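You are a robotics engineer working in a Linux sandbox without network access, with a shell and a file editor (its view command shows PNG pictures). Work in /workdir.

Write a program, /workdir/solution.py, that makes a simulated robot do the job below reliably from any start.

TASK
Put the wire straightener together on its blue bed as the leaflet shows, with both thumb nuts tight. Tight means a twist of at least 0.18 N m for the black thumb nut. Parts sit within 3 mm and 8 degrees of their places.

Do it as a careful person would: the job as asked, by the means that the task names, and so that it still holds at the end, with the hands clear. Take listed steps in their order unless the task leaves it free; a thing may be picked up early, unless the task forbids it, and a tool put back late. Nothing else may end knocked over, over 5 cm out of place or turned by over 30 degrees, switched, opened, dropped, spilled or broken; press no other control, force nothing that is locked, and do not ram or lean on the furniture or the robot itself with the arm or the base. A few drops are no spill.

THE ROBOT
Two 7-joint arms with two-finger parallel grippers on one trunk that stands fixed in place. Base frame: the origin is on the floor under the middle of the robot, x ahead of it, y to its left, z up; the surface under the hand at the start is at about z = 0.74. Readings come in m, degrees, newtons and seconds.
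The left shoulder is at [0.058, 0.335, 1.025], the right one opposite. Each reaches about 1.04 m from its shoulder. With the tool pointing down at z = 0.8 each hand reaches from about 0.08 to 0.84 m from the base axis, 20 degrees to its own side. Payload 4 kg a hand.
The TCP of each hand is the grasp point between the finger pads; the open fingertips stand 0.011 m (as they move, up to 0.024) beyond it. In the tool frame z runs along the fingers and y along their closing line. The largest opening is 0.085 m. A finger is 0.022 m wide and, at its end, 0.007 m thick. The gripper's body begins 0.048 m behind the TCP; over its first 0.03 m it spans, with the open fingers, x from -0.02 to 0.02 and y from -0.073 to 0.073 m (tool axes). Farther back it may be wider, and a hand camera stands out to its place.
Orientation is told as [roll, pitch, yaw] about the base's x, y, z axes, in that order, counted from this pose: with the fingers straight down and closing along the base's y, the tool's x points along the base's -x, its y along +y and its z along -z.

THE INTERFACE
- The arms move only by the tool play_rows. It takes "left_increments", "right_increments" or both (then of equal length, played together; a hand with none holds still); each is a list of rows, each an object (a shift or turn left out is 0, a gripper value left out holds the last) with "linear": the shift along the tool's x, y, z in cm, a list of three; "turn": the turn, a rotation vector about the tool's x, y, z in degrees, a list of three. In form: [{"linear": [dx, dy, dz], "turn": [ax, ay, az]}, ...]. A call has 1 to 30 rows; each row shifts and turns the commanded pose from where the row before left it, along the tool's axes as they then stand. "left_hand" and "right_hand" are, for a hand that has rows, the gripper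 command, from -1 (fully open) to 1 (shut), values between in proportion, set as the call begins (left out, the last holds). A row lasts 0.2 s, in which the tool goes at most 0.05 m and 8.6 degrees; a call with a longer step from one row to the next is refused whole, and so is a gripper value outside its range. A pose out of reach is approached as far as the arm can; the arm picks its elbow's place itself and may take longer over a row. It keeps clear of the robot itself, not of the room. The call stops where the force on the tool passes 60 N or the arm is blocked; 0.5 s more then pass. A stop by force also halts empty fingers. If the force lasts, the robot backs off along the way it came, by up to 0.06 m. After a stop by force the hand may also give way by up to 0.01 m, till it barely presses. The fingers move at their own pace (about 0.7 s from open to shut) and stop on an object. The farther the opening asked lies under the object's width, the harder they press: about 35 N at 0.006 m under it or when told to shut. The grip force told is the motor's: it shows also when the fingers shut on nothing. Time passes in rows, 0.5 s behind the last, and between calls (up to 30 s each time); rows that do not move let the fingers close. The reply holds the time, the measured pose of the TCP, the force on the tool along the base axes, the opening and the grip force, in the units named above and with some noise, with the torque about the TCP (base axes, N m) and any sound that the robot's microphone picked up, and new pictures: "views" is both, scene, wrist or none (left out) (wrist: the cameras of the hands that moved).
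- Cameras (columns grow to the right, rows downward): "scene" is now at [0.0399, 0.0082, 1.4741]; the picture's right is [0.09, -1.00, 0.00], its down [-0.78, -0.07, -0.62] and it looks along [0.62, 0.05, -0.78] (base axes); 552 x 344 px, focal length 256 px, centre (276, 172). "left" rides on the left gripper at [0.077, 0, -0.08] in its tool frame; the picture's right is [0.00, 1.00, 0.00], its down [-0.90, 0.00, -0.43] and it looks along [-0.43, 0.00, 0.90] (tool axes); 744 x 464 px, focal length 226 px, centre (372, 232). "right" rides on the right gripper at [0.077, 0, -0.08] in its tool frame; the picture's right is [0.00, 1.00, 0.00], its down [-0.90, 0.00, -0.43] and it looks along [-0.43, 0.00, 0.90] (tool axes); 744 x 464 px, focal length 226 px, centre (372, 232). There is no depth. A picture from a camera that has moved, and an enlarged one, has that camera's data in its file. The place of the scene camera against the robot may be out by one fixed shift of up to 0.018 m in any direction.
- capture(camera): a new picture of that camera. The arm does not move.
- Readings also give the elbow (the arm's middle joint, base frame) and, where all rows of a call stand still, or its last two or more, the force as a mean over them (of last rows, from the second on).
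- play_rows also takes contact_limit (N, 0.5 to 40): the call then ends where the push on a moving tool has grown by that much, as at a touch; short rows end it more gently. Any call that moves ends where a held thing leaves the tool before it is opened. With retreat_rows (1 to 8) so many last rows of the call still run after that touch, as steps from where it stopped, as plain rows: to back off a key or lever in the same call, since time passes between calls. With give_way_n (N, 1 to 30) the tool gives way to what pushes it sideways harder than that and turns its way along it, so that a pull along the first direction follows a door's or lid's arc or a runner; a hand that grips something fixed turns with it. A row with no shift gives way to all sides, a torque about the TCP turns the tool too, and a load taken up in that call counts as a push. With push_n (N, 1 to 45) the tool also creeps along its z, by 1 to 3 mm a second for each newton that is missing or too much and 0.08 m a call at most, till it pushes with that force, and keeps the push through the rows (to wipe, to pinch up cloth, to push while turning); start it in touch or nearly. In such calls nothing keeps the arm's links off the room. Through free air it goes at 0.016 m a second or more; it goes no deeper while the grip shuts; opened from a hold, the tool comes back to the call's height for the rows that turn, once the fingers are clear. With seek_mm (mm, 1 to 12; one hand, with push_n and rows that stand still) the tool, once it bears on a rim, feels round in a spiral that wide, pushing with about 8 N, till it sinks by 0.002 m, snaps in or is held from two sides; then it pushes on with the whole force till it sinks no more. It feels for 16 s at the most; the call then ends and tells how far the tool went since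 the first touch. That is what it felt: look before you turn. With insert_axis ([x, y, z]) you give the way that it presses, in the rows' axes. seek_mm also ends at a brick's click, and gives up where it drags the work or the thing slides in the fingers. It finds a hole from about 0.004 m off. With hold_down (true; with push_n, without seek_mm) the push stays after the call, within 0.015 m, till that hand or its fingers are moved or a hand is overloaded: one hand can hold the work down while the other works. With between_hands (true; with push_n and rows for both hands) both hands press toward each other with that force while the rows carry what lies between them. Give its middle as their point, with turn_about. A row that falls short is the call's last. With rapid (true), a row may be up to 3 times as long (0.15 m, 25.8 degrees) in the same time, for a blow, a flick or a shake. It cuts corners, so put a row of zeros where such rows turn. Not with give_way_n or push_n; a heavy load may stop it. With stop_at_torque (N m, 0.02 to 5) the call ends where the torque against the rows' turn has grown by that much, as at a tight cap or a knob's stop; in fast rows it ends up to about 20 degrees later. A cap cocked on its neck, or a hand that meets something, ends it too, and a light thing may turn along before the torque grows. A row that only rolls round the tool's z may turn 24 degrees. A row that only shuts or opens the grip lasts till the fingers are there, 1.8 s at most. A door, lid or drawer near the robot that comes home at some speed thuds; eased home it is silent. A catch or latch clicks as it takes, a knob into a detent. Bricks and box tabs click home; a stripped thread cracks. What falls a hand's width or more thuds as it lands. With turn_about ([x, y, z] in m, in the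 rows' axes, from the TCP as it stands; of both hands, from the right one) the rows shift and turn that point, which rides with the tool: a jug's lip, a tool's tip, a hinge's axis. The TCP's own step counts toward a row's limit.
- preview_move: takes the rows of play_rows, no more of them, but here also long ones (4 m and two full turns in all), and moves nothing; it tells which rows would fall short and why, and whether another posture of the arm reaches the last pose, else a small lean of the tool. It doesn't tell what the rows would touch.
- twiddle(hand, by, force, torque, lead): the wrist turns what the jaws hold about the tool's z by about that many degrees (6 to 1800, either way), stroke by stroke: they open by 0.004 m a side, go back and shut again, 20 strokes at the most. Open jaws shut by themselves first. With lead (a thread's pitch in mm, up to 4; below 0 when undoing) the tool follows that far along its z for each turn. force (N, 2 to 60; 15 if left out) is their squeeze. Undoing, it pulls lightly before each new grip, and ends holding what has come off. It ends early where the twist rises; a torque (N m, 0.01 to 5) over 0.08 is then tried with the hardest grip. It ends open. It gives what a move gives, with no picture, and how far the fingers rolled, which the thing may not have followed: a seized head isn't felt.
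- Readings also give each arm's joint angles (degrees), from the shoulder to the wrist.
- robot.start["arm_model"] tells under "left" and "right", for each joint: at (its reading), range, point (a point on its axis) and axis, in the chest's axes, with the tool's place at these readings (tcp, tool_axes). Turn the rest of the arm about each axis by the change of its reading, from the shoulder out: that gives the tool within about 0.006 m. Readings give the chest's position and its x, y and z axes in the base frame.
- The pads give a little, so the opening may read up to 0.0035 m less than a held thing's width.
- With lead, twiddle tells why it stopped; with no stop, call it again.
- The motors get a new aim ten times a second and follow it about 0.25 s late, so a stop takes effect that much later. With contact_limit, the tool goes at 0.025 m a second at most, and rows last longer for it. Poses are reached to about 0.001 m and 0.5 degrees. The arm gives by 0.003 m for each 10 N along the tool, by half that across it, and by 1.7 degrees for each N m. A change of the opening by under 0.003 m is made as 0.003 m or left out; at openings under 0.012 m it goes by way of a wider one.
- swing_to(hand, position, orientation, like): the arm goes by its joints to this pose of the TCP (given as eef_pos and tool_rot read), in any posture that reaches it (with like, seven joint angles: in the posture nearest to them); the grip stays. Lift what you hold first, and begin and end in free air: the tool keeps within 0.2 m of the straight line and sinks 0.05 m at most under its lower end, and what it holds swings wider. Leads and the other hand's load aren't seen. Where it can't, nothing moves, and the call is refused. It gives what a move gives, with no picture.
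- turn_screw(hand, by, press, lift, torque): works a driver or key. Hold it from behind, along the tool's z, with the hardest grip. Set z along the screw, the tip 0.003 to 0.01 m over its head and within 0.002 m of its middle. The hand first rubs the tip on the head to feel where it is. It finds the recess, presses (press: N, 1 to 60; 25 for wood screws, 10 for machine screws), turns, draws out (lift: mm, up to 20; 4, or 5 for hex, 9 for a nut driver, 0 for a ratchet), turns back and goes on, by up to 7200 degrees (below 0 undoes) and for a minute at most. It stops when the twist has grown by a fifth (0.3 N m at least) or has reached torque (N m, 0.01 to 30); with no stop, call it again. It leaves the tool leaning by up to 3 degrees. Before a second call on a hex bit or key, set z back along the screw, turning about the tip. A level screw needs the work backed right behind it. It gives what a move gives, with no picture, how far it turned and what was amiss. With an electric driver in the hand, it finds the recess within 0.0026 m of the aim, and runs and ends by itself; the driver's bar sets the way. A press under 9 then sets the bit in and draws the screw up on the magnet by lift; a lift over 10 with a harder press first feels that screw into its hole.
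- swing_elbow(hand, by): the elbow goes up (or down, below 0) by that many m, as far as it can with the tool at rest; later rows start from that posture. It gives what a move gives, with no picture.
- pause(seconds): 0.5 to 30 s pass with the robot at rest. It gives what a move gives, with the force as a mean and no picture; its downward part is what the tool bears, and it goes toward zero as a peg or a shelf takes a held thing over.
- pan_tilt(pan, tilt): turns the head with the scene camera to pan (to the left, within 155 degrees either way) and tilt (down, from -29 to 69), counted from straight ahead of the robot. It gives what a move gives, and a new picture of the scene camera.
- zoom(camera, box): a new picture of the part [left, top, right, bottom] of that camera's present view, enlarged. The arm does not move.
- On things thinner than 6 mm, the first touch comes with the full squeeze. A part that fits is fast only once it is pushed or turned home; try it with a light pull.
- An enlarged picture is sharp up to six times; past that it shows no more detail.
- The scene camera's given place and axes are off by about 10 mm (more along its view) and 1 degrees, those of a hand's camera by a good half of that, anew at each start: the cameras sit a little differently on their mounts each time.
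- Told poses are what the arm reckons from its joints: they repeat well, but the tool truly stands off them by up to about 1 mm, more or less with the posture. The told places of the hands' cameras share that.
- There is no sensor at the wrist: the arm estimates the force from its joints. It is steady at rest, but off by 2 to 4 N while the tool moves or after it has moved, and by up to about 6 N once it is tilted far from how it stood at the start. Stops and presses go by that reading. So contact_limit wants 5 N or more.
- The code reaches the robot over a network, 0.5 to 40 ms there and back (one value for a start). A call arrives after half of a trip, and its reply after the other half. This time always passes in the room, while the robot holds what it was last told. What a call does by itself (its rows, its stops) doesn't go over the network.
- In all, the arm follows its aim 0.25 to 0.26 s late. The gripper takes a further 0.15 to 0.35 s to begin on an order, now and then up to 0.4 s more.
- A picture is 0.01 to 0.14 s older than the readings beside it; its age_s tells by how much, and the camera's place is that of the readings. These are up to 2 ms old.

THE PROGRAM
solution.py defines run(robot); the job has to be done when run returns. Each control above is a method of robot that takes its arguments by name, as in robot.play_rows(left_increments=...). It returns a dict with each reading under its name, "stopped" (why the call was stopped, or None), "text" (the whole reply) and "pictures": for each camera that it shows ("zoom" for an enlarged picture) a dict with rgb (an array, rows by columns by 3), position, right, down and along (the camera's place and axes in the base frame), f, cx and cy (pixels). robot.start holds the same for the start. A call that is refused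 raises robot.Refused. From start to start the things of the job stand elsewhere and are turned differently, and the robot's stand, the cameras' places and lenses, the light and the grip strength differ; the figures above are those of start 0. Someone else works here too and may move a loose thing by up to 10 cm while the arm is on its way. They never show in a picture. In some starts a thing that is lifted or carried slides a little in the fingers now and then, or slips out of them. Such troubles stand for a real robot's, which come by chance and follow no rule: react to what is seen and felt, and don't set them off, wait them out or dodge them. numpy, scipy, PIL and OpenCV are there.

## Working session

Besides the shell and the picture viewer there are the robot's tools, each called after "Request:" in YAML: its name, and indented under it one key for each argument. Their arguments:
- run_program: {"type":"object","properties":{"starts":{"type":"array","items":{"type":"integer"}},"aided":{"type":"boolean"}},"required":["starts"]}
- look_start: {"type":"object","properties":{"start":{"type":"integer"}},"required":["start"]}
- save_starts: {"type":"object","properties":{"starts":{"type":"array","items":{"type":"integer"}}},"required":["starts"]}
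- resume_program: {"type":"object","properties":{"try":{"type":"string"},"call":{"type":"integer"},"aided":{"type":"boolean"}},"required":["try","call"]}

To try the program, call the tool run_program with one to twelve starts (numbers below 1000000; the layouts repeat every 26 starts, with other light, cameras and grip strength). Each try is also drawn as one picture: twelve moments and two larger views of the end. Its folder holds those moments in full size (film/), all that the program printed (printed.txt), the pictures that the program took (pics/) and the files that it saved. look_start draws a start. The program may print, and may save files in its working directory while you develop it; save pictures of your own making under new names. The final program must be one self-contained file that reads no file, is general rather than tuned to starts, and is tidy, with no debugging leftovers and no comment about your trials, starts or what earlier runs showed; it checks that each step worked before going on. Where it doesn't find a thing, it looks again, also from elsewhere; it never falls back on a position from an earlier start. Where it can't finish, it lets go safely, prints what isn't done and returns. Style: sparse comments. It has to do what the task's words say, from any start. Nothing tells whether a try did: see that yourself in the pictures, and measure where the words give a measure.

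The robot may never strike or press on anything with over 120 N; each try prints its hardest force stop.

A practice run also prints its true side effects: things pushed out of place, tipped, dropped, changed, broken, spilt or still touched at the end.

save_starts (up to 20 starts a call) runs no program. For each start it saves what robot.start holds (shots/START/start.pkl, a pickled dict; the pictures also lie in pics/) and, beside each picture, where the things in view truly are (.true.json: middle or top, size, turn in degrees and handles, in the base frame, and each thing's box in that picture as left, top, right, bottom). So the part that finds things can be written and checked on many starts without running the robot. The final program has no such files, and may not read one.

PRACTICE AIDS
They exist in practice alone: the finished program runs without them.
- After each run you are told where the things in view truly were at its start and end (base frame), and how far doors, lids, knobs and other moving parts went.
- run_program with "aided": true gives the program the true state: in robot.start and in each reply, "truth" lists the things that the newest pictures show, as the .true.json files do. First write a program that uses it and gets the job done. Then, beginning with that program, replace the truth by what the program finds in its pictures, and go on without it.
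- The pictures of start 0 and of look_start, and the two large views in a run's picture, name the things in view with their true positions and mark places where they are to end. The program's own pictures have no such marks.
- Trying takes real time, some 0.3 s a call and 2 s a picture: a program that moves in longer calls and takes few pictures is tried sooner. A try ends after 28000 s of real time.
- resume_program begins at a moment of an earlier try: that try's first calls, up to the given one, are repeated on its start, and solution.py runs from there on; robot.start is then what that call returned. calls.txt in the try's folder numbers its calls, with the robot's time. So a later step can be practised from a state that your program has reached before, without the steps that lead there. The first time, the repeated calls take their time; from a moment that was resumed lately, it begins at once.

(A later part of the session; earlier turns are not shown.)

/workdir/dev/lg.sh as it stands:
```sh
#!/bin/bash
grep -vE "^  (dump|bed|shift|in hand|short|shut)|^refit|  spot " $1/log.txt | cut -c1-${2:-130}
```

```bash
cd /workdir; for s in 44 37; do echo == $s; dev/lg.sh runs/036_start$s 170 | grep -vE "twiddle|nut height" | head -120; done
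```

```text
== 44
cal right [654.63, 9.07, 774.78] [-0.89, -3.62, 4.13]
cal left [654.63, 10.34, 774.41] [-1.8, -2.3, -0.4]
survey 170.1 []
block (-22.6, -25, 0) t 170.1 at [575.0, 199.0, 770.0] left cost 1.45 True lean 0.0 0.0
  seated block 0.88 0.7 [-0.09, 0.33, -0.34] [-0.14, -0.46, 0.5]
block (-22.6, 25, 0) t 210.2 at [574.0, 341.0, 769.0] left cost 1.0 True lean 0.0 0.0
  seated block 0.86 0.77 [-0.89, 0.51, -0.34] [0.01, -0.43, -0.12]
bar (-45.2, 0, 0) t 232.7 at [764.0, -155.0, 770.0] right cost 0.65 True lean 9.0 10.0
  SEEK [-0.86, 0.51, 1.34] [0.5, -0.5, 2.1] ght hand): it sank and bears again, or i
  seated bar 0.74 1.0 [-0.01, -0.19, 0.06] [0.48, -0.0, 0.13]
spacer (17, -50, 0) t 271.9 at [783.0, 156.0, 762.0] left cost 1.64 True lean 10.0 9.0
  GO left None [0.55, 0.97, -2.85] 0.32 [14.7, 67.1, 1.5, 32.2, 1.4, 71.2, -14.6]
  seated spacer 0.79 1.0 [-0.03, 0.4, -0.06] [-0.37, 0.45, 0.0]
spacer (17, 0, 0) t 317.9 at [620.0, 177.0, 762.0] left cost 0.62 True lean 0.0 0.0
  seated spacer 0.91 1.0 [-0.14, 0.5, -0.01] [-0.08, 0.59, 0.0]
spacer (17, 50, 0) t 350.1 at [656.0, 375.0, 762.0] left cost 0.83 True lean 0.0 0.0
  SEEK [-1.09, 0.24, -1.39] [-0.4, -1.3, 3.0] ft hand): it sank and bears again, or is
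  seated spacer 0.77 1.0 [-0.27, 0.43, -0.05] [0.66, 0.01, 0.0]
roller (17, -50, 10) t 395.9 at [747.0, 45.0, 764.0] left cost 0.9 True lean 10.0 9.0
  seated roller 0.84 1.0 [0.42, -0.07, 0.13] [0.39, 0.02, 0.0]
roller (17, 0, 10) t 428.0 at [637.0, 269.0, 773.0] left cost 15.39 False lean 0.0 0.0
roller (17, 0, 10) t 455.8 at [646.0, 271.0, 764.0] left cost 0.19 True lean 0.0 0.0
  GO left stopped in row 12 (left hand): the held thing left the tool; the commanded pose is now the measured one [-6.94, 79.02, 16.9] 9.26 [12.6, 59.6, -25.5, 50.0, 22.8
  LOST [664.9, 89.6, 847.9]
roller (17, 0, 10) t 484.6 at [644.0, 288.0, 773.0] right cost 6.82 True lean 60.0 30.0
  GO right None [-0.16, 0.25, -2.0] 0.17 [29.5, 66.3, -8.6, 40.6, -27.1, 56.3, 40.4]
  blank [644.0, 293.0, 773.0]
  study 2 [661.0, 121.0, 786.0] roller 0.22 roller 0.55 178.91
  study 3 [660.0, 124.0, 790.0] roller 0.17 roller 0.58 178.97
roller (17, 0, 10) t 576.9 at [660.0, 124.0, 790.0] left cost 0.22 True lean 1.0 0.0
  seated roller 0.79 1.0 [-0.36, 0.09, 0.09] [-0.55, 0.39, 0.0]
roller (17, 50, 10) t 633.5 at [739.0, 419.0, 764.0] left cost 0.21 True lean 0.0 0.0
  SLID? 0.42 0.54 0.75
  seated roller 0.73 1.0 [0.14, -0.1, -0.02] [0.62, -0.55, 0.0]
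roller (-16.4, -25, 10) t 673.8 at [625.0, 220.0, 764.0] left cost 0.2 True lean 0.0 0.0
  seated roller 0.85 1.0 [0.13, 0.74, 0.4] [0.04, 0.76, 0.0]
roller (-16.4, 25, 10) t 704.4 at [705.0, 289.0, 764.0] left cost 2.71 True lean 0.0 0.0
  seated roller 0.84 1.0 [0.15, 0.91, 0.36] [-0.11, 0.8, 0.0]
guide (0, -110, 0) t 748.1 at [551.0, -183.0, 772.0] right cost 0.05 True lean 0.0 0.0
  GO right None [0.26, -1.37, -1.55] 0.27 [14.9, 39.9, -2.6, 88.9, 2.3, 51.5, 67.6]
  seated guide 0.8 0.0 [0.27, -0.3, 0.26] [-0.29, -0.55, -0.05]
  seated guide 0.87 0.55 [-0.29, -0.19, 0.24] [1.53, 0.42, 2.1]
guide (0, 110, 0) t 815.5 at [566.0, -58.0, 772.0] left cost 0.05 True lean 0.0 0.0
  seated guide 0.76 0.0 [0.07, 0.65, 0.22] [1.12, -0.45, 1.17]
  seated guide 0.75 0.5 [0.03, -0.1, 0.2] [-1.22, -0.57, 0.49]
  seated bar 0.82 1.0 [0.42, -0.09, 0.03] [0.13, -1.22, 0.18]
  seated roller 0.64 1.0 [0.58, -0.09, -0.03] [-0.03, -0.74, 0.0]
  seated roller 0.58 1.0 [-0.06, 0.04, 0.05] [-0.38, -0.85, -0.01]
  seated roller 0.57 1.0 [0.0, -0.26, 0.03] [-0.58, -0.08, -0.0]
  seated roller 0.68 1.0 [0.22, 0.21, -0.04] [-1.56, -0.85, -0.0]
  seated roller 0.72 1.0 [0.02, 1.02, 0.06] [-0.3, 0.03, -0.0]
  seated guide 0.82 0.54 [0.09, -0.29, 0.23] [-1.37, -0.67, -0.42]
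  seated guide 0.78 0.63 [-0.59, 0.18, 0.41] [-1.89, 0.57, -0.33]
  REVIEW []
plate (0, 0, 26.5) t 894.3 at [748.0, -280.0, 773.0] right cost 0.3 True lean 0.0 0.0
  seated plate 0.93 1.0 [0.89, -0.59, 0.38] [0.11, 0.01, -0.05]
  UNCOVER [np.float64(inf), np.float64(2.2), np.float64(4.4), np.float64(7.4), np.float64(11.4), np.float64(17.4), np.float64(27.2)] [0.0, 1.0, 0.0] 4 3.5 0.0
nut (-17, -81, 37.5) t 984.2 at [637.0, -459.0, 750.0] right cost 18.94 False lean 38.0 51.0
  GO right stopped in row 5 (right hand): the held thing left the tool; the commanded pose is now the measured one [191.13, -415.88, 43.62] 100.04 [26.9, 57.8, 35.8, 76.6
  LOST [628.5, -423.6, 822.1]
nut (-17, -81, 37.5) t 1041.8 at [607.0, -447.0, 747.0] right cost 26.25 False lean 0.0 0.0
  down [0.15, 0.2, 0.23] None
nut (-17, -81, 37.5) t 1092.6 at [674.0, -272.0, 765.0] right cost 0.19 True lean 0.0 0.0
  SEEK [0.15, 1.75, -2.57] [1.6, 4.1, 8.4] None
  seated nut 0.86 0.71 [-0.29, 0.28, 0.93] [0.7, 0.48, -0.01]
tighten right 0.0 1142.7
nut (17, 81, 37.5) t 1445.2 at [424.0, 0.0, 747.0] left cost 16.93 False lean 51.0 39.0
  down [0.58, -0.03, 0.7] None
nut (17, 81, 37.5) t 1497.0 at [426.0, -73.0, 752.0] left cost 10.34 False lean 39.0 51.0
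  down [-0.33, 0.1, 0.18] None
nut (17, 81, 37.5) t 1534.3 at [424.0, 12.0, 747.0] left cost 0.19 True lean 0.0 0.0
  seated nut 0.85 0.58 [-0.24, 0.54, 0.58] [0.84, -0.04, 0.01]
tighten left 0.0 1566.8
  seated bar 0.91 1.0 [-0.23, -0.38, 0.01] [0.25, 0.74, -0.21]
  seated guide 0.84 0.57 [-0.04, -0.38, 0.24] [1.15, -0.22, 1.78]
  seated guide 0.73 0.41 [-0.56, 0.02, 0.31] [-1.83, 0.12, 0.69]
  REVIEW []
END 2083.4 136 pending 0 rss 1070 cpu 512.98
== 37
cal right [654.96, 109.46, 775.31] [2.54, 2.15, 0.06]
cal left [655.01, 111.01, 775.54] [-2.08, -3.38, -5.22]
  blank [630.0, 115.0, 783.0]
  study 2 [489.0, 61.0, 758.0] block 0.26 block 0.74 49.61
  blank [753.0, -178.0, 765.0]
  study 2 [839.0, -97.0, 763.0] roller 0.07 roller 0.1 127.57
  blank [833.0, 316.0, 747.0]
  study 2 [818.0, 472.0, 751.0] roller 0.16 roller 0.41 131.97
  study 3 [825.0, 474.0, 757.0] roller 0.22 roller 0.43 131.89
survey 308.5 []
block (-22.6, -25, 0) t 347.8 at [482.0, 60.0, 764.0] right cost 3.9 True lean 49.0 0.0
  GO right None [-11.8, -98.84, 30.41] 14.34 [95.3, 44.0, 53.5, 123.8, -4.4, 1.8, -9.8]
  UNTANGLE right [27.8, 50.8, 108.1, 104.8, -47.7, 94.1, -175.2]
  -> [-21.5, 11.7, 7.2, 103.2, -1.6, 65.2, 129.0]
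  GO right None [-13.6, -89.04, 27.01] 13.2 [95.2, 44.5, 51.0, 123.2, 61.1, 2.8, -77.6]
block (-22.6, -25, 0) t 415.2 at [482.0, 60.0, 764.0] right cost 4.55 True lean 49.0 0.0
  seated block 0.85 0.64 [-0.03, 0.58, 0.04] [0.26, 0.07, 0.3]
block (-22.6, 25, 0) t 442.1 at [576.0, 453.0, 771.0] left cost 0.83 True lean 0.0 0.0
  seated block 0.9 0.71 [0.11, 0.26, -0.02] [-0.35, -0.6, 0.24]
bar (-45.2, 0, 0) t 475.0 at [757.0, 161.0, 770.0] left cost 0.67 True lean 10.0 9.0
  seated bar 0.67 1.0 [0.45, 0.43, 0.04] [-0.72, -0.54, 0.08]
spacer (17, -50, 0) t 508.9 at [715.0, 324.0, 763.0] left cost 0.8 True lean 0.0 0.0
  seated spacer 0.92 1.0 [0.17, 0.36, 0.06] [-0.13, 0.37, 0.0]
spacer (17, 0, 0) t 538.6 at [661.0, 477.0, 762.0] left cost 0.72 True lean 0.0 0.0
  SEEK [0.39, -0.77, 0.1] [0.1, 1.2, 2.7] ft hand): it sank and bears again, or is
  seated spacer 0.92 1.0 [0.14, 0.33, -0.02] [-0.05, 0.34, 0.0]
spacer (17, 50, 0) t 574.7 at [757.0, 491.0, 763.0] left cost 1.11 True lean 0.0 0.0
  seated spacer 0.8 1.0 [-0.09, 0.12, -0.06] [0.38, -0.06, 0.0]
roller (17, -50, 10) t 606.5 at [643.0, 271.0, 765.0] left cost 0.21 True lean 0.0 0.0
  seated roller 0.81 1.0 [-0.11, -0.26, 0.19] [0.45, 0.28, 0.0]
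roller (17, 0, 10) t 644.8 at [730.0, 445.0, 764.0] left cost 0.22 True lean 0.0 0.0
  seated roller 0.8 1.0 [-0.42, -0.17, 0.12] [0.26, -0.45, -0.0]
roller (17, 50, 10) t 682.6 at [700.0, 532.0, 765.0] left cost 0.2 True lean 0.0 0.0
  seated roller 0.82 1.0 [0.16, 0.32, 0.17] [0.43, 0.02, 0.0]
roller (-16.4, -25, 10) t 720.1 at [802.0, 379.0, 765.0] left cost 0.91 True lean 10.0 10.0
  SEEK [-2.18, -1.11, -0.87] [-0.3, 0.7, 3.6] ft hand): it sank and bears again, or is
  seated roller 0.84 1.0 [-1.62, 0.03, 0.32] [0.42, 0.49, 0.0]
roller (-16.4, 25, 10) t 766.7 at [825.0, 474.0, 757.0] left cost 13.73 False lean 16.0 60.0
  down [-0.1, 0.34, 1.55] None
roller (-16.4, 25, 10) t 819.1 at [424.0, 0.0, 746.0] left cost 2.74 True lean 0.0 0.0
  seated roller 0.86 1.0 [0.43, 0.47, 0.45] [-0.19, 0.65, 0.01]
guide (0, -110, 0) t 851.2 at [593.0, -129.0, 772.0] right cost 0.05 True lean 0.0 0.0
  SEEK [0.05, -0.22, -0.57] [-4.5, 5.0, 4.8] None
  seated guide 0.82 0.0 [0.48, 0.46, -0.02] [1.03, -0.36, -0.35]
  seated guide 0.85 0.46 [0.31, -0.44, 0.14] [0.04, -0.38, 0.65]
guide (0, 110, 0) t 919.2 at [523.0, -90.0, 772.0] left cost 0.05 True lean 0.0 0.0
  seated guide 0.76 0.0 [0.74, 0.4, 0.18] [0.1, -0.7, -0.54]
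  seated guide 0.72 -0.01 [0.76, 0.23, 0.06] [-0.27, -1.16, 0.71]
  seated guide 0.77 0.51 [0.27, 0.25, 0.07] [-0.93, 0.34, -0.55]
  seated bar 0.88 1.0 [0.02, 0.34, 0.01] [-0.17, -0.95, -0.3]
  seated roller 0.69 1.0 [0.08, -0.33, -0.04] [-0.1, -0.95, -0.01]
  seated roller 0.63 1.0 [-0.18, -0.02, -0.03] [-0.34, -0.8, -0.01]
  seated roller 0.58 1.0 [0.15, 0.39, 0.04] [-0.11, -0.06, -0.0]
  seated roller 0.69 1.0 [-1.63, -0.32, 0.04] [-0.31, -0.29, 0.01]
  seated roller 0.64 1.0 [0.38, 0.54, 0.07] [-0.24, -0.59, -0.0]
  seated guide 0.82 0.53 [0.52, -0.16, 0.33] [-1.45, -0.12, 0.62]
  seated guide 0.81 0.53 [0.54, 0.42, 0.35] [-1.99, 0.01, 1.05]
  REVIEW []
plate (0, 0, 26.5) t 985.7 at [749.0, -182.0, 773.0] right cost 1.55 True lean 10.0 10.0
  seated plate 0.94 1.0 [0.86, -0.62, 0.26] [-0.11, -0.0, 0.02]
nut (-17, -81, 37.5) t 1022.0 at [600.0, -255.0, 766.0] right cost 0.17 True lean 0.0 0.0
  seated nut 0.88 0.6 [-0.01, 0.22, 0.93] [0.64, 0.1, 0.0]
tighten right 0.0 1053.2
nut (17, 81, 37.5) t 1278.0 at [660.0, -153.0, 766.0] left cost 1.24 True lean 9.0 9.0
  seated nut 0.69 0.37 [0.27, 0.25, 0.63] [0.31, -0.36, -0.0]
tighten left 0.0 1314.5
  seated bar 0.93 1.0 [-0.09, 0.49, -0.06] [-0.07, -0.74, -0.03]
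  seated guide 0.86 0.63 [0.24, -0.04, 0.1] [1.31, 0.16, -1.5]
  seated guide 0.8 0.0 [0.18, 0.48, 0.06] [0.78, 0.02, 0.12]
  seated guide 0.8 0.57 [0.22, 0.22, 0.01] [-1.01, 0.3, 1.43]
  REVIEW []
END 1619.5 121 pending 0 rss 1064 cpu 453.1
```

```bash
cd /workdir; ls; wc -l src/*; cat final.sh dropbuild.sh build.sh; free -m
```

```text
build.sh
dev
dropbuild.sh
final.sh
log.txt
pics
resbuild.sh
runs
shots
solution.py
src
start0
   188 src/a_geom.py
   168 src/b_shapes.py
   256 src/c_vision.py
    81 src/d_terrain.py
   213 src/e_arm.py
   351 src/f_find.py
   202 src/g_plan.py
   229 src/h_scout.py
   475 src/i_job.py
  2163 total
#!/bin/bash
cd /workdir; cat src/[a-y]_*.py | grep -vE '^\s*(def )?log\(' > solution.py; python3 -c "import ast;ast.parse(open('solution.py').read())"; grep -n "log(" solution.py; wc -l solution.py
#!/bin/bash
cd /workdir; sed "s/@SEED@/$1/; s/@DROPS@/$2/; s/@LIMIT@/${3:-300}/" dev/t_drop.py > /tmp/t_drop.py; ./build.sh /tmp/t_drop.py
#!/bin/bash
cd /workdir; cat src/[a-y]_*.py "$@" > solution.py; python3 -c "import ast;ast.parse(open('solution.py').read())"
               total        used        free      shared  buff/cache   available
Mem:            3984         243        3834          13          61        3740
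Swap:              0           0           0
```

```bash
cd /workdir; cat src/a_geom.py src/b_shapes.py src/c_vision.py
```

```text
"""Assembles the wire straightener on its blue bed, step by step as the leaflet shows.

Poses are 4x4 matrices in metres; the shapes of the parts are written in millimetres.
"""
import collections
import contextlib
import copy
import functools
import itertools

import cv2
import numpy as np
from scipy.optimize import least_squares
from scipy.spatial.transform import Rotation

MM = 1e-3
DEG = np.pi / 180
EX, EY, EZ = np.eye(3)
HANDS = ("left", "right")
def log(*a): print(*[np.round(np.asarray(x, float), 2).tolist() if isinstance(x, (np.ndarray, np.floating, float)) else x for x in a], file=open('log.txt', 'a'))


# ---------------------------------------------------------------- geometry

def rot(vector):
    return cv2.Rodrigues(np.asarray(vector, float))[0]


def rotvec(matrix):
    return Rotation.from_matrix(matrix[:3, :3]).as_rotvec()


def pose(position=(0, 0, 0), rotation=None):
    out = np.eye(4)
    out[:3, 3] = position
    if rotation is not None:
        out[:3, :3] = rotation
    return out


def inv(a):
    return pose(-a[:3, :3].T @ a[:3, 3], a[:3, :3].T)


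def apply(a, points):
    return np.asarray(points, float) @ a[:3, :3].T + a[:3, 3]


def shifted(a, offset):
    return pose(a[:3, 3] + offset, a[:3, :3])


def nudged(a, twist):
    """Shifts a pose by twist[:3] and turns it by twist[3:] about its own origin."""
    return pose(a[:3, 3] + twist[:3], rot(twist[3:6]) @ a[:3, :3])


def twist_between(a, b):
    return np.r_[b[:3, 3] - a[:3, 3], rotvec(b @ inv(a))]


def about(a, point, rotation):
    """Turns a pose about a point."""
    return pose(point + rotation @ (a[:3, 3] - point), rotation @ a[:3, :3])


def unit(v):
    return v / (np.linalg.norm(v, axis=-1, keepdims=True) + 1e-12)


def angle(a, b):
    return np.arccos(np.clip((unit(a) * unit(b)).sum(-1), -1, 1))


def turn_between(a, b):
    return np.arccos(np.clip(((a[..., :3, :3] * b[..., :3, :3]).sum((-1, -2)) - 1) / 2, -1, 1))


def align(a, b):
    """The least rotation that takes direction a to direction b."""
    axis = np.cross(a, b)
    if np.linalg.norm(axis) < 1e-6:
        axis = np.cross(a, EX if abs(unit(a)[0]) < 0.9 else EY)
    return rot(unit(axis) * angle(a, b))


def wrap(a):
    return (a + np.pi) % (2 * np.pi) - np.pi


# ---------------------------------------------------------------- shapes

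class Shape:
    """A solid of boxes and upright cylinders, with the edges that a camera can see on it."""

    def __init__(self, spacing=1.5):
        self.spacing = spacing
        self.boxes = np.zeros((0, 6))
        self.cylinders = np.zeros((0, 5))
        self.barrels = np.zeros((0, 4))
        self.points = np.zeros((0, 3))
        self.tangents = np.zeros((0, 3))
        self.pieces = []

    def hull(self):
        return np.vstack(self.pieces)

    def middle(self):
        return (self.hull.min(0) + self.hull.max(0)) / 2

    def radius(self):
        return np.linalg.norm(self.hull - self.middle, axis=1).max()

    def _steps(self, length, least=2):
        n = max(least, int(round(length / self.spacing)))
        return (np.arange(n) + 0.5) / n

    def _edge(self, points, tangents):
        self.points = np.vstack([self.points, points * MM])
        self.tangents = np.vstack([self.tangents, np.broadcast_to(tangents, points.shape)])

    def line(self, a, b):
        a, b = np.array(a, float), np.array(b, float)
        self._edge(a + np.outer(0.04 + 0.92 * self._steps(np.linalg.norm(b - a)), b - a), unit(b - a))

    def ring(self, centre, radius, u=EX, v=EY):
        t = 2 * np.pi * self._steps(2 * np.pi * radius, 16)[:, None]
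        self._edge(centre + radius * (np.cos(t) * u + np.sin(t) * v), np.cos(t) * v - np.sin(t) * u)

    def box(self, a, b, edges=True, round_off=0.0):
        low, high = np.minimum(a, b) + round_off, np.maximum(a, b) - round_off
        self.boxes = np.vstack([self.boxes, np.r_[low + high, high - low] * MM / 2])
        corners = np.array(list(itertools.product(*zip(low, high))), float)
        self.pieces.append(corners * MM)
        for p, q in itertools.combinations(corners, 2):
            if edges and np.count_nonzero(p - q) == 1:
                self.line(p, q)

    def cylinder(self, x, y, radius, bottom, top, sides=True):
        self.cylinders = np.vstack([self.cylinders, np.array([x, y, radius, bottom, top]) * MM])
        t = np.arange(48) * np.pi / 12
        self.pieces.append(np.c_[x + radius * np.cos(t), y + radius * np.sin(t), np.repeat([bottom, top], 24)] * MM)
        if sides:
            z = bottom + (top - bottom) * self._steps(top - bottom)
            self.barrels = np.vstack([self.barrels, np.c_[x + 0 * z, y + 0 * z, z, radius + 0 * z] * MM])

    def hides(self, points, eye, grow):
        """Which lines of sight from the points to the eye pass through the solid, grown by a margin."""
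        p, d = points[:, None], (eye - points)[:, None] + 1e-12
        half = self.boxes[:, 3:] + grow
        a, b = (self.boxes[:, :3] - half - p) / d, (self.boxes[:, :3] + half - p) / d
        hidden = (np.maximum(np.minimum(a, b).max(2), 0) < np.minimum(np.maximum(a, b).min(2), 1)).any(1)
        c = self.cylinders
        if len(c):
            off, flat = p[..., :2] - c[:, :2], d[..., :2]
            square = (flat ** 2).sum(2)
            mid = -(off * flat).sum(2) / square
            span = np.sqrt(np.maximum(mid ** 2 - ((off ** 2).sum(2) - (c[:, 2] + grow) ** 2) / square, 0))
            a, b = (c[:, 3] - grow - p[..., 2]) / d[..., 2], (c[:, 4] + grow - p[..., 2]) / d[..., 2]
            enter = np.maximum(np.maximum(mid - span, np.minimum(a, b)), 0)
            hidden |= (enter < np.minimum(np.minimum(mid + span, np.maximum(a, b)), 1)).any(1)
        return hidden

    def edges(self, eye):
        """Points on all edges and on the outlines of the cylinders as seen from the eye, with their tangents."""
        b = self.barrels
        toward = eye[:2] - b[:, :2]
        lean = np.arccos(np.minimum(b[:, 3] / (np.linalg.norm(toward, axis=1) + 1e-9), 1))
        t = np.arctan2(toward[:, 1], toward[:, 0])
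        sides = [b[:, :3] + b[:, 3:] * np.c_[np.cos(a), np.sin(a), 0 * a] for a in (t - lean, t + lean)]
        return np.vstack([self.points] + sides), np.vstack([self.tangents, np.tile(EZ, (2 * len(b), 1))])

    def shows(self, points, tangents, eye):
        return ~self.hides(points, eye, -0.06 * MM) & (np.abs((unit(eye - points) * tangents).sum(1)) < 0.95)

    def distance(self, points):
        p, c = points[:, None], self.cylinders
        round_gap = np.stack([np.linalg.norm(p[..., :2] - c[:, :2], axis=2) - c[:, 2],
                              np.maximum(c[:, 3] - p[..., 2], p[..., 2] - c[:, 4])], 2)
        best = np.full(len(points), np.inf)
        for gap in (np.abs(p - self.boxes[:, :3]) - self.boxes[:, 3:], round_gap):
            if gap.size:
                signed = np.linalg.norm(np.maximum(gap, 0), axis=2) + np.minimum(gap.max(2), 0)
                best = np.minimum(best, signed.min(1))
        return best


def add_pin(shape, x, y, radius, bottom, top, chamfer):
    shape.cylinder(x, y, radius, bottom, top - chamfer)
    shape.cylinder(x, y, radius - chamfer, top - chamfer, top, sides=False)
    for z, r in ((top, radius - chamfer), (top - chamfer, radius), (bottom, radius)):
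        shape.ring((x, y, z), r)


def add_wall(shape, a, b, outward, thickness, height, chamfer):
    a, b, outward = (np.r_[v, 0.0] for v in (a, b, outward))
    shape.box(a, b + outward * thickness + EZ * (height - chamfer), edges=False)
    shape.box(a + outward * chamfer, b + outward * thickness + EZ * height, edges=False)
    for out, z in ((0, 0), (0, height - chamfer), (chamfer, height), (thickness, height), (thickness, 0)):
        shape.line(a + outward * out + EZ * z, b + outward * out + EZ * z)


def add_bush(shape, radius, bottom, top, bore, ends=(-1, 1), chamfer=0.6):
    """A chamfered disc on the z axis, with the mouth of its bore at the given ends."""
    shape.cylinder(0, 0, radius, bottom + chamfer, top - chamfer)
    shape.cylinder(0, 0, radius - chamfer, bottom, top, sides=False)
    for end, z in ((-1, bottom), (1, top)):
        shape.ring((0, 0, z - end * chamfer), radius)
        if end in ends:
            shape.ring((0, 0, z), radius - chamfer)
            shape.ring((0, 0, z - 0.05 * end * chamfer), bore)


BOARD_SIZE, BED_SIZE = np.array([320, 880, 18]), np.array([112, 250, 17.5])
PINS = [(17, -50), (17, 0), (17, 50)]
POSTS = [(-17, -81), (17, 81)]
POST_TOP, STUD_TOP = 26.5, 42.5


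def pins_shape():
    s = Shape(3)
    for x, y in PINS:
        add_pin(s, x, y, 3.97, 0, 26.1, 1.2)
    for x, y in POSTS:
        s.cylinder(x, y, 6.97, 0, POST_TOP)
        s.cylinder(x, y, 3, POST_TOP, STUD_TOP - 1)
        for z, r in ((0, 6.97), (POST_TOP, 6.97), (STUD_TOP, 2)):
            s.ring((x, y, z), r)
    return s


def bed_shape():
    """The bed's frame lies in the middle of its top face; x points from the bar's slot to the fixed pins."""
    s = pins_shape()
    s.box(BED_SIZE * (-0.5, -0.5, -1), BED_SIZE * (0.5, 0.5, 0), round_off=0.35)
    for side, j in itertools.product((-1, 1), repeat=2):
        add_wall(s, (-41.3, 25 * side + 10.45 * j), (-4.7, 25 * side + 10.45 * j), (0, j), 3.1, 5, 1)
        add_wall(s, (-10.3, 110 * side + 6.35 * j), (10.3, 110 * side + 6.35 * j), (0, j), 3.1, 9, 1.2)
        add_wall(s, (10.3 * j, 110 * side - 6.35), (10.3 * j, 110 * side + 6.35), (j, 0), 3.1, 9, 1.2)
    for side in (-1, 1):
        add_wall(s, (-4.7, 25 * side - 10.45), (-4.7, 25 * side + 10.45), (1, 0), 3.1, 5, 1)
        add_wall(s, (-49.2, 40.45 * side), (-37.6, 40.45 * side), (0, side), 4.05, 6, 1)
    add_wall(s, (-49.2, -40.45), (-49.2, 40.45), (-1, 0), 4.05, 6, 1)
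    return s


def part_shapes():
    """Each part's frame lies in the middle of its underside, with z up as it is fitted."""
    s = {name: Shape(1.2) for name in ("block", "spacer", "roller", "guide", "nut")}
    s.update(bar=Shape(2.5), plate=Shape(4))
    s["block"].box((-18, -10, 0), (18, 10, 10), round_off=0.22)
    add_pin(s["block"], 6.2, 0, 3.97, 9.8, 26, 1.2)
    s["bar"].box((-3.5, -40, 0), (3.5, 40, 26), round_off=0.12)
    add_bush(s["spacer"], 7.97, 0, 10, 4.55)
    add_bush(s["roller"], 15.95, 0, 5, 4.55, ends=(-1,))
    add_bush(s["roller"], 15.95, 9, 14, 4.55, ends=(1,))
    s["roller"].cylinder(0, 0, 13.5, 5, 9, sides=False)
    s["guide"].box((-10, -6, 0), (10, 6, 30), round_off=0.22)
    add_bush(s["nut"], 12.96, 3.6, 16, 3.6, ends=(1,))
    add_bush(s["nut"], 8, 0, 4.2, 3.5, ends=(-1,))
    s["plate"].box((-27.95, -93.9, 0), (27.95, 93.9, 6))
    for side in (-1, 1):
        s["guide"].ring((0, 5.78 * side, 17), 1.9, EX, EZ)
    for (x, y), z in itertools.product(POSTS, (0, 6)):
        s["plate"].ring((x, y, z), 3.65)
    return s


def finger_tip(opening):
    """How far the fingertips stand beyond the TCP (mm) at an opening (mm)."""
    return np.sqrt(57.15 ** 2 - (opening / 2 - 4.9) ** 2) - 32.5


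def gripper_shape(opening):
    """The first four boxes are the fingers; the last two hold the camera."""
    s, half, tip = Shape(), opening / 2, finger_tip(opening)
    for x, y0, y1, z0, z1 in ((11, half, half + 7.2, tip - 37.5, tip),
                              (7.5, half + 7, half + 12.3, tip - 38, tip - 4.5),
                              (19.5, half, half + 14, tip - 52, tip - 37),
                              (14, half + 14, half + 31, tip - 56, tip - 42),
                              (19.5, max(half - 17, 0), min(half + 42, 74), -55, tip - 52)):
        for side in (-1, 1):
            s.box((-x, side * y0, z0), (x, side * y1, z1), edges=False)
    for low, high in (((-20, -74, -100), (20, 74, -48)), ((-60, -21, -124), (-20, 21, -83)),
                      ((-39, -39, -200), (39, 39, -98)), ((36, -14, -126), (96, 14, -84)),
                      ((30, -49, -175), (74, 49, -132))):
        s.box(low, high, edges=False)
    return s


def skin(boxes, spacing):
    points = []
    for box in boxes:
        steps = [np.linspace(-1, 1, int(np.ceil(2 * half / (spacing * MM))) + 1) for half in box[3:]]
        grid = np.stack(np.meshgrid(*steps), -1).reshape(-1, 3)
        points.append(box[:3] + box[3:] * grid[np.abs(grid).max(1) == 1])
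    return np.vstack(points)


@functools.cache
def gripper_skin(opening):
    """Points all over the fingers, and over the rest of the gripper."""
    boxes = gripper_shape(opening).boxes
    return skin(boxes[:4], 5), skin(boxes[4:], 16)


def slab(size):
    """A box whose frame lies in the middle of its top face."""
    s = Shape(8)
    s.box(np.multiply(size, (-0.5, -0.5, -1)), np.multiply(size, (0.5, 0.5, 0)))
    return s


SHAPES = dict(part_shapes(), bed=bed_shape(), pins=pins_shape(), heap=slab(BED_SIZE), board=slab(BOARD_SIZE),
              top=slab(BOARD_SIZE * (1, 1, 0)), support=slab((80, 13, 12)))
ROUND = ("spacer", "roller", "nut")
FLIPPABLE = ("spacer", "roller", "bar")


@functools.cache
def symmetries(kind):
    """The poses, in a part's own frame, that leave it as it is."""
    turns = range(0, 360, 15 if kind in ROUND else 360 if kind == "block" else 180)
    flips = (0, 180) if kind in FLIPPABLE else (0,)
    return np.array([about(pose(), SHAPES[kind].middle, rot(EZ * turn * DEG) @ rot(EY * flip * DEG))
                     for flip in flips for turn in turns])


class Thing:
    def __init__(self, kind, at, shape=None, tumbled=False):
        self.kind, self.at, self.shape = kind, at, shape or SHAPES[kind]
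        self.tumbled, self.certainty = tumbled, 0.0

    @property
    def centre(self):
        return apply(self.at, self.shape.middle)

    @property
    def hull(self):
        return apply(self.at, self.shape.hull)

    def pierces(self, other):
        same = other.kind == self.kind and np.linalg.norm(other.centre - self.centre) < 5 * MM
        return same or other.shape.distance(apply(inv(other.at) @ self.at, self.shape.points)).min() < -3 * MM

    def hides(self, points, eye, grow=0.5 * MM):
        rays = unit(points - eye)
        off = self.centre - eye
        near = off @ off - (rays @ off) ** 2 < (self.shape.radius + 2 * grow) ** 2
        if near.any():
            back = inv(self.at)
            near[near] = self.shape.hides(apply(back, points[near]), apply(back, eye), grow)
        return near


# ---------------------------------------------------------------- pictures

def leading(scored, count):
    return sorted(scored, key=lambda entry: -entry[0])[:count]


def best_of(scored):
    return max(scored, key=lambda entry: entry[0], default=(0.0, None))


def disc(radius):
    radius = max(int(round(radius)), 1)
    return cv2.getStructuringElement(cv2.MORPH_ELLIPSE if radius < 16 else cv2.MORPH_RECT, (2 * radius + 1,) * 2)


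def widened(mask, radius):
    return cv2.dilate(mask.astype(np.uint8), disc(radius)) > 0


def opened(mask, radius):
    return cv2.morphologyEx(mask.astype(np.uint8), cv2.MORPH_OPEN, disc(radius)) > 0


def filled(mask):
    """A mask without its holes, but for those that make up a good part of the picture."""
    _, labels, stats, _ = cv2.connectedComponentsWithStats((~mask).astype(np.uint8), connectivity=4)
    return mask | (stats[:, cv2.CC_STAT_AREA] < 0.01 * mask.size)[labels]


class Shot:
    """A picture of a hand camera, with the place that it was taken from."""

    def __init__(self, picture, arm):
        u, _, v = np.linalg.svd(np.stack([picture[k] for k in ("right", "down", "along")], 1))
        self.arm, self.told = arm, pose(picture["position"], u @ v)
        self.f, self.principal = picture["f"], np.array([picture["cx"], picture["cy"]]) - 0.5
        self.rgb = np.asarray(picture["rgb"])
        self.size = np.array(self.rgb.shape[1::-1])
        self.tone = cv2.GaussianBlur(np.log(self.rgb.astype(np.float32) + 16), (0, 0), 0.8)
        self.tool = self.told @ inv(arm.bracket)
        self.gripper = Thing("gripper", self.tool, gripper_shape(arm.opening))
        self.gripper.shape.boxes = self.gripper.shape.boxes[:-4]
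        self.gripper.shape.pieces = self.gripper.shape.pieces[:-4]

    @property
    def camera(self):
        return self.told @ self.arm.mount

    @property
    def tint(self):
        """Warmth (red over blue), greenness and brightness; the first two hardly change in shadow."""
        red, green, blue = np.moveaxis(cv2.GaussianBlur(self.tone, (0, 0), 0.7), 2, 0)
        return np.dstack([red - blue, green - (red + blue) / 2, (red + green + blue) / 3])

    @property
    def eye(self):
        return self.camera[:3, 3]

    def project(self, points, camera=None):
        q = apply(inv(self.camera if camera is None else camera), points)
        return q[..., :2] / np.maximum(q[..., 2:], 1e-3) * self.f + self.principal

    def on_level(self, pixels, z):
        flat = (np.asarray(pixels, float) - self.principal) / self.f
        rays = np.concatenate([flat, np.ones_like(flat[..., :1])], -1) @ self.camera[:3, :3].T
        return self.eye + rays * (z - self.eye[2]) / np.minimum(rays[..., 2:], -1e-3)

    def pixel_size(self, point):
        return max(apply(inv(self.camera), point)[2], 0.01) / self.f

    def ground_pixel(self, level):
        return self.pixel_size(self.on_level(self.size / 2, level))

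    def frames(self, points, border=4):
        uv = self.project(points)
        return ((uv > border) & (uv < self.size - 1 - border)).all(-1)

    def silhouette(self, things):
        mask = np.zeros(self.size[::-1], np.uint8)
        for thing in things:
            for piece in thing.shape.pieces:
                uv = np.clip(self.project(apply(thing.at, piece)), -2e4, 2e4)
                cv2.fillConvexPoly(mask, cv2.convexHull(np.round(uv).astype(np.int32)), 1)
        return mask

    def outline(self, thing, others=()):
        """The thing's edge points (in its own frame) that are in sight, with their pixels and normals."""
        eye = apply(inv(thing.at), self.eye)
        local, tangents = thing.shape.edges(eye)
        points = apply(thing.at, local)
        seen = self.frames(points)
        seen[seen] = thing.shape.shows(local[seen], tangents[seen], eye)
        for other in (self.gripper, *others):
            if other is not thing:
                seen[seen] = ~other.hides(points[seen], self.eye)
        uv = self.project(points[seen])
        along = unit(self.project(apply(thing.at, local[seen] + 1e-4 * tangents[seen])) - uv)
        return local[seen], uv, along[:, ::-1] * (1, -1)

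    def edges_near(self, uv, normals, reach):
        """For each pixel the offset along its normal to the likeliest edge, and how distinct that is (0 to 1)."""
        steps = np.arange(-int(reach) - 3, int(reach) + 4)
        profile = 0
        for aside in range(-2, 3):
            grid = (uv + aside * normals[:, ::-1] * (1, -1))[:, None] + steps[:, None] * normals[:, None]
            profile = profile + cv2.remap(self.tone, grid.astype(np.float32), None, cv2.INTER_LINEAR,
                                          borderMode=cv2.BORDER_REPLICATE) / 5
        slope = np.linalg.norm(profile[:, 2:] - profile[:, :-2], axis=2) / 2
        before, here, after = slope[:, :-2], slope[:, 1:-1], slope[:, 2:]
        peak = (here >= before) & (here > after)
        merit = peak * here / (here + 0.04) * np.exp(-(steps[2:-2] / reach) ** 2)
        best = np.arange(len(uv)), merit.argmax(1)
        fine = 0.5 * (before - after)[best] / np.minimum((before - 2 * here + after)[best], -1e-6)
        strength = (here * peak)[best] ** 2
        return steps[2:-2][best[1]] + fine * peak[best], strength / (strength + 0.025 ** 2)


def matches(thing, shot, others, reach):
    local, uv, normals = shot.outline(thing, others)
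    if not len(local):
        return local, uv, normals, np.zeros(0), 1.0
    pixels = np.clip(reach / shot.pixel_size(thing.centre), 2, 30)
    offsets, weights = shot.edges_near(uv, normals, pixels)
    return local, uv + offsets[:, None] * normals, normals, weights, 0.3 * pixels


def edge_scores(thing, shot, others):
    local, targets, normals, weights, _ = matches(thing, shot, others, 0.5 * MM)
    miss = ((shot.project(apply(thing.at, local)) - targets) * normals).sum(1)
    return local, weights * np.exp(-(miss / max(0.45 * MM / shot.pixel_size(thing.centre), 1.3)) ** 2)


def agreement(thing, shots, others=()):
    """The share of the thing's edges in sight that the pictures show where they should be."""
    scores = np.concatenate([edge_scores(thing, shot, others)[1] for shot in shots])
    return scores.sum() / (len(scores) + 3)


def refine(thing, shots, slack, others=(), reaches=(2, 1.2, 0.7, 0.4), axes=np.eye(3)):
    """Pulls a thing's pose onto the edges in the pictures.

    slack holds how far it may be from its present pose: three shifts (mm) and three turns (degrees) on the axes.
    """
    start, first = thing.centre, thing.at[:3, :3]
    frame = np.kron(np.eye(2), axes)
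    stiffness = frame @ np.diag((np.array(slack) * np.repeat([MM, DEG], 3)) ** -2.0) @ frame.T
    for reach in reaches:
        found = [matches(thing, shot, others, reach * MM) for shot in shots]
        for _ in range(3):
            normal = stiffness.copy()
            gradient = stiffness @ np.r_[thing.centre - start, rotvec(thing.at[:3, :3] @ first.T)]
            for shot, (local, targets, normals, weights, spread) in zip(shots, found):
                points, camera = apply(thing.at, local), shot.camera
                q = apply(inv(camera), points)
                miss = ((shot.project(points) - targets) * normals).sum(1)
                pull = np.c_[normals, -(normals * q[:, :2]).sum(1) / q[:, 2]] * shot.f / q[:, 2:] @ camera[:3, :3].T
                rows = np.c_[pull, np.cross(points - thing.centre, pull)]
                trust = 0.25 * weights / (spread ** 2 + miss ** 2)
                normal += rows.T @ (trust[:, None] * rows)
                gradient += rows.T @ (trust * miss)
            step = -np.linalg.solve(normal, gradient)
            thing.at = shifted(about(thing.at, thing.centre, rot(step[3:])), step[:3])
    return agreement(thing, shots, others)


class EdgeMap:
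    """A coarse map of a picture's edges by direction, to try many poses of a thing quickly."""

    def __init__(self, shot, near, grain, search):
        self.shot = shot
        self.scale = min(1.0, shot.pixel_size(near) / grain)
        self.search = int(np.ceil(search / shot.pixel_size(near) * self.scale))
        small = cv2.resize(shot.tone, None, fx=self.scale, fy=self.scale, interpolation=cv2.INTER_AREA)
        gx, gy = cv2.Sobel(small, -1, 1, 0) / 8, cv2.Sobel(small, -1, 0, 1) / 8
        whole = (gx ** 2 + gy ** 2).sum(2) + 1e-9
        maps = []
        for a in np.arange(8) * np.pi / 8:
            power = ((gx * np.cos(a) + gy * np.sin(a)) ** 2).sum(2)
            maps.append(cv2.GaussianBlur((power / whole) ** 3 * power / (power + 0.05 ** 2), (0, 0), 0.7))
        self.maps = np.pad(np.array(maps, np.float32), ((0, 0), *[(self.search + 1,) * 2] * 2))

    def votes(self, thing, others=()):
        """How well a thing's edges fit, for each shift in the picture."""
        _, uv, normals = self.shot.outline(thing, others)
        bins = np.round(np.arctan2(normals[:, 1], normals[:, 0]) * 8 / np.pi).astype(int) % 8
        corner = np.round((uv + 0.5) * self.scale + 0.5).astype(int)
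        side = 2 * self.search + 1
        windows = np.lib.stride_tricks.sliding_window_view(self.maps, (side, side), (1, 2))
        return windows[bins, corner[:, 1], corner[:, 0]].sum(0) / (len(uv) + 3)

    def index(self, start, places):
        """Where in the votes a shift from start to each of the places is found."""
        shifts = np.round((self.shot.project(places) - self.shot.project(start)) * self.scale).astype(int)
        return np.clip(shifts + self.search, 0, 2 * self.search) @ (1, 2 * self.search + 1)

    def slide(self, thing, others=()):
        """Shifts a thing on its level to where its edges fit best, and tells how well."""
        votes, centre = self.votes(thing, others), thing.centre
        row, column = np.unravel_index(votes.argmax(), votes.shape)
        pixel = self.shot.project(centre) + (np.array([column, row]) - self.search) / self.scale
        thing.at = shifted(thing.at, self.shot.on_level(pixel, centre[2]) - centre)
        return votes.max()


def calibrate(arm, sightings, bed, rise=20):
    """Finds how the camera sits on the hand, and where the bed is, from shots with their matches on the bed.

    rise is how far the bed's height may be out (mm).
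    """
    slack = np.r_[[8 * MM] * 3, [0.8 * DEG] * 3, [20 * MM] * 2, rise * MM, [5 * DEG] * 3,
                  ([0.25 * MM] * 3 + [0.04 * DEG] * 3) * len(sightings)]

    def unpack(x):
        v = (x * slack).reshape(-1, 6)
        return pose(v[0, :3], rot(v[0, 3:])), nudged(bed, v[1]), v[2:]

    def misses(x, robust):
        mount, at, errors = unpack(x)
        out = [x, at[:2, 2] / (0.15 * DEG)]
        for error, (shot, (local, targets, normals, weights, spread)) in zip(errors, sightings):
            seen = shot.project(apply(at, local), nudged(shot.told @ mount, error))
            miss = ((seen - targets) * normals).sum(1) / spread
            out.append(0.5 * weights * (np.sign(miss) * np.sqrt(np.log1p(miss ** 2)) if robust else miss))
        return np.concatenate(out)

    x = np.zeros(len(slack))
    for robust in (False, True):
        x = least_squares(misses, x, args=(robust,), max_nfev=15).x
    arm.mount, bed, _ = unpack(x)
    return bed


def lock_bed(shot, guess):
    """Fits the bed to one picture from a rough pose; gives how well it agrees, and the bed."""
    centre = guess[:3, 3]
    edges, tries = EdgeMap(shot, centre, 1.6 * MM, 30 * MM), []
    for turn, closer in itertools.product((-2, 0, 2), np.linspace(-0.09, 0.09, 9)):
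        bed = Thing("bed", shifted(about(guess, centre, rot(EZ * turn * DEG)), (shot.eye - centre) * closer))
        edges.slide(bed)
        tries.append((edges.slide(bed), bed))
    reaches = (4, 3, 2, 1.5, 1, 0.7, 0.4)
    return best_of((refine(bed, [shot], (9, 9, 9, 2, 2, 2), (), reaches), bed) for _, bed in leading(tries, 3))


def sight_bed(shot, level):
    """Looks for the bed in the largest blue patch."""
    blue = opened(shot.tint[..., 0] < -0.15, 1).astype(np.uint8)
    contours, _ = cv2.findContours(blue, cv2.RETR_EXTERNAL, cv2.CHAIN_APPROX_NONE)
    contour = max(contours, key=cv2.contourArea, default=None)
    if contour is None or cv2.contourArea(contour) < 3000:
        return 0.0, None
    centre, size, turn = cv2.minAreaRect(shot.on_level(contour[:, 0], level)[:, :2].astype(np.float32))
    yaws = (turn + 90 * (size[0] > size[1]) + np.array([0, 180])) * DEG
    return best_of(lock_bed(shot, pose((*centre, level), rot(EZ * yaw))) for yaw in yaws)
```

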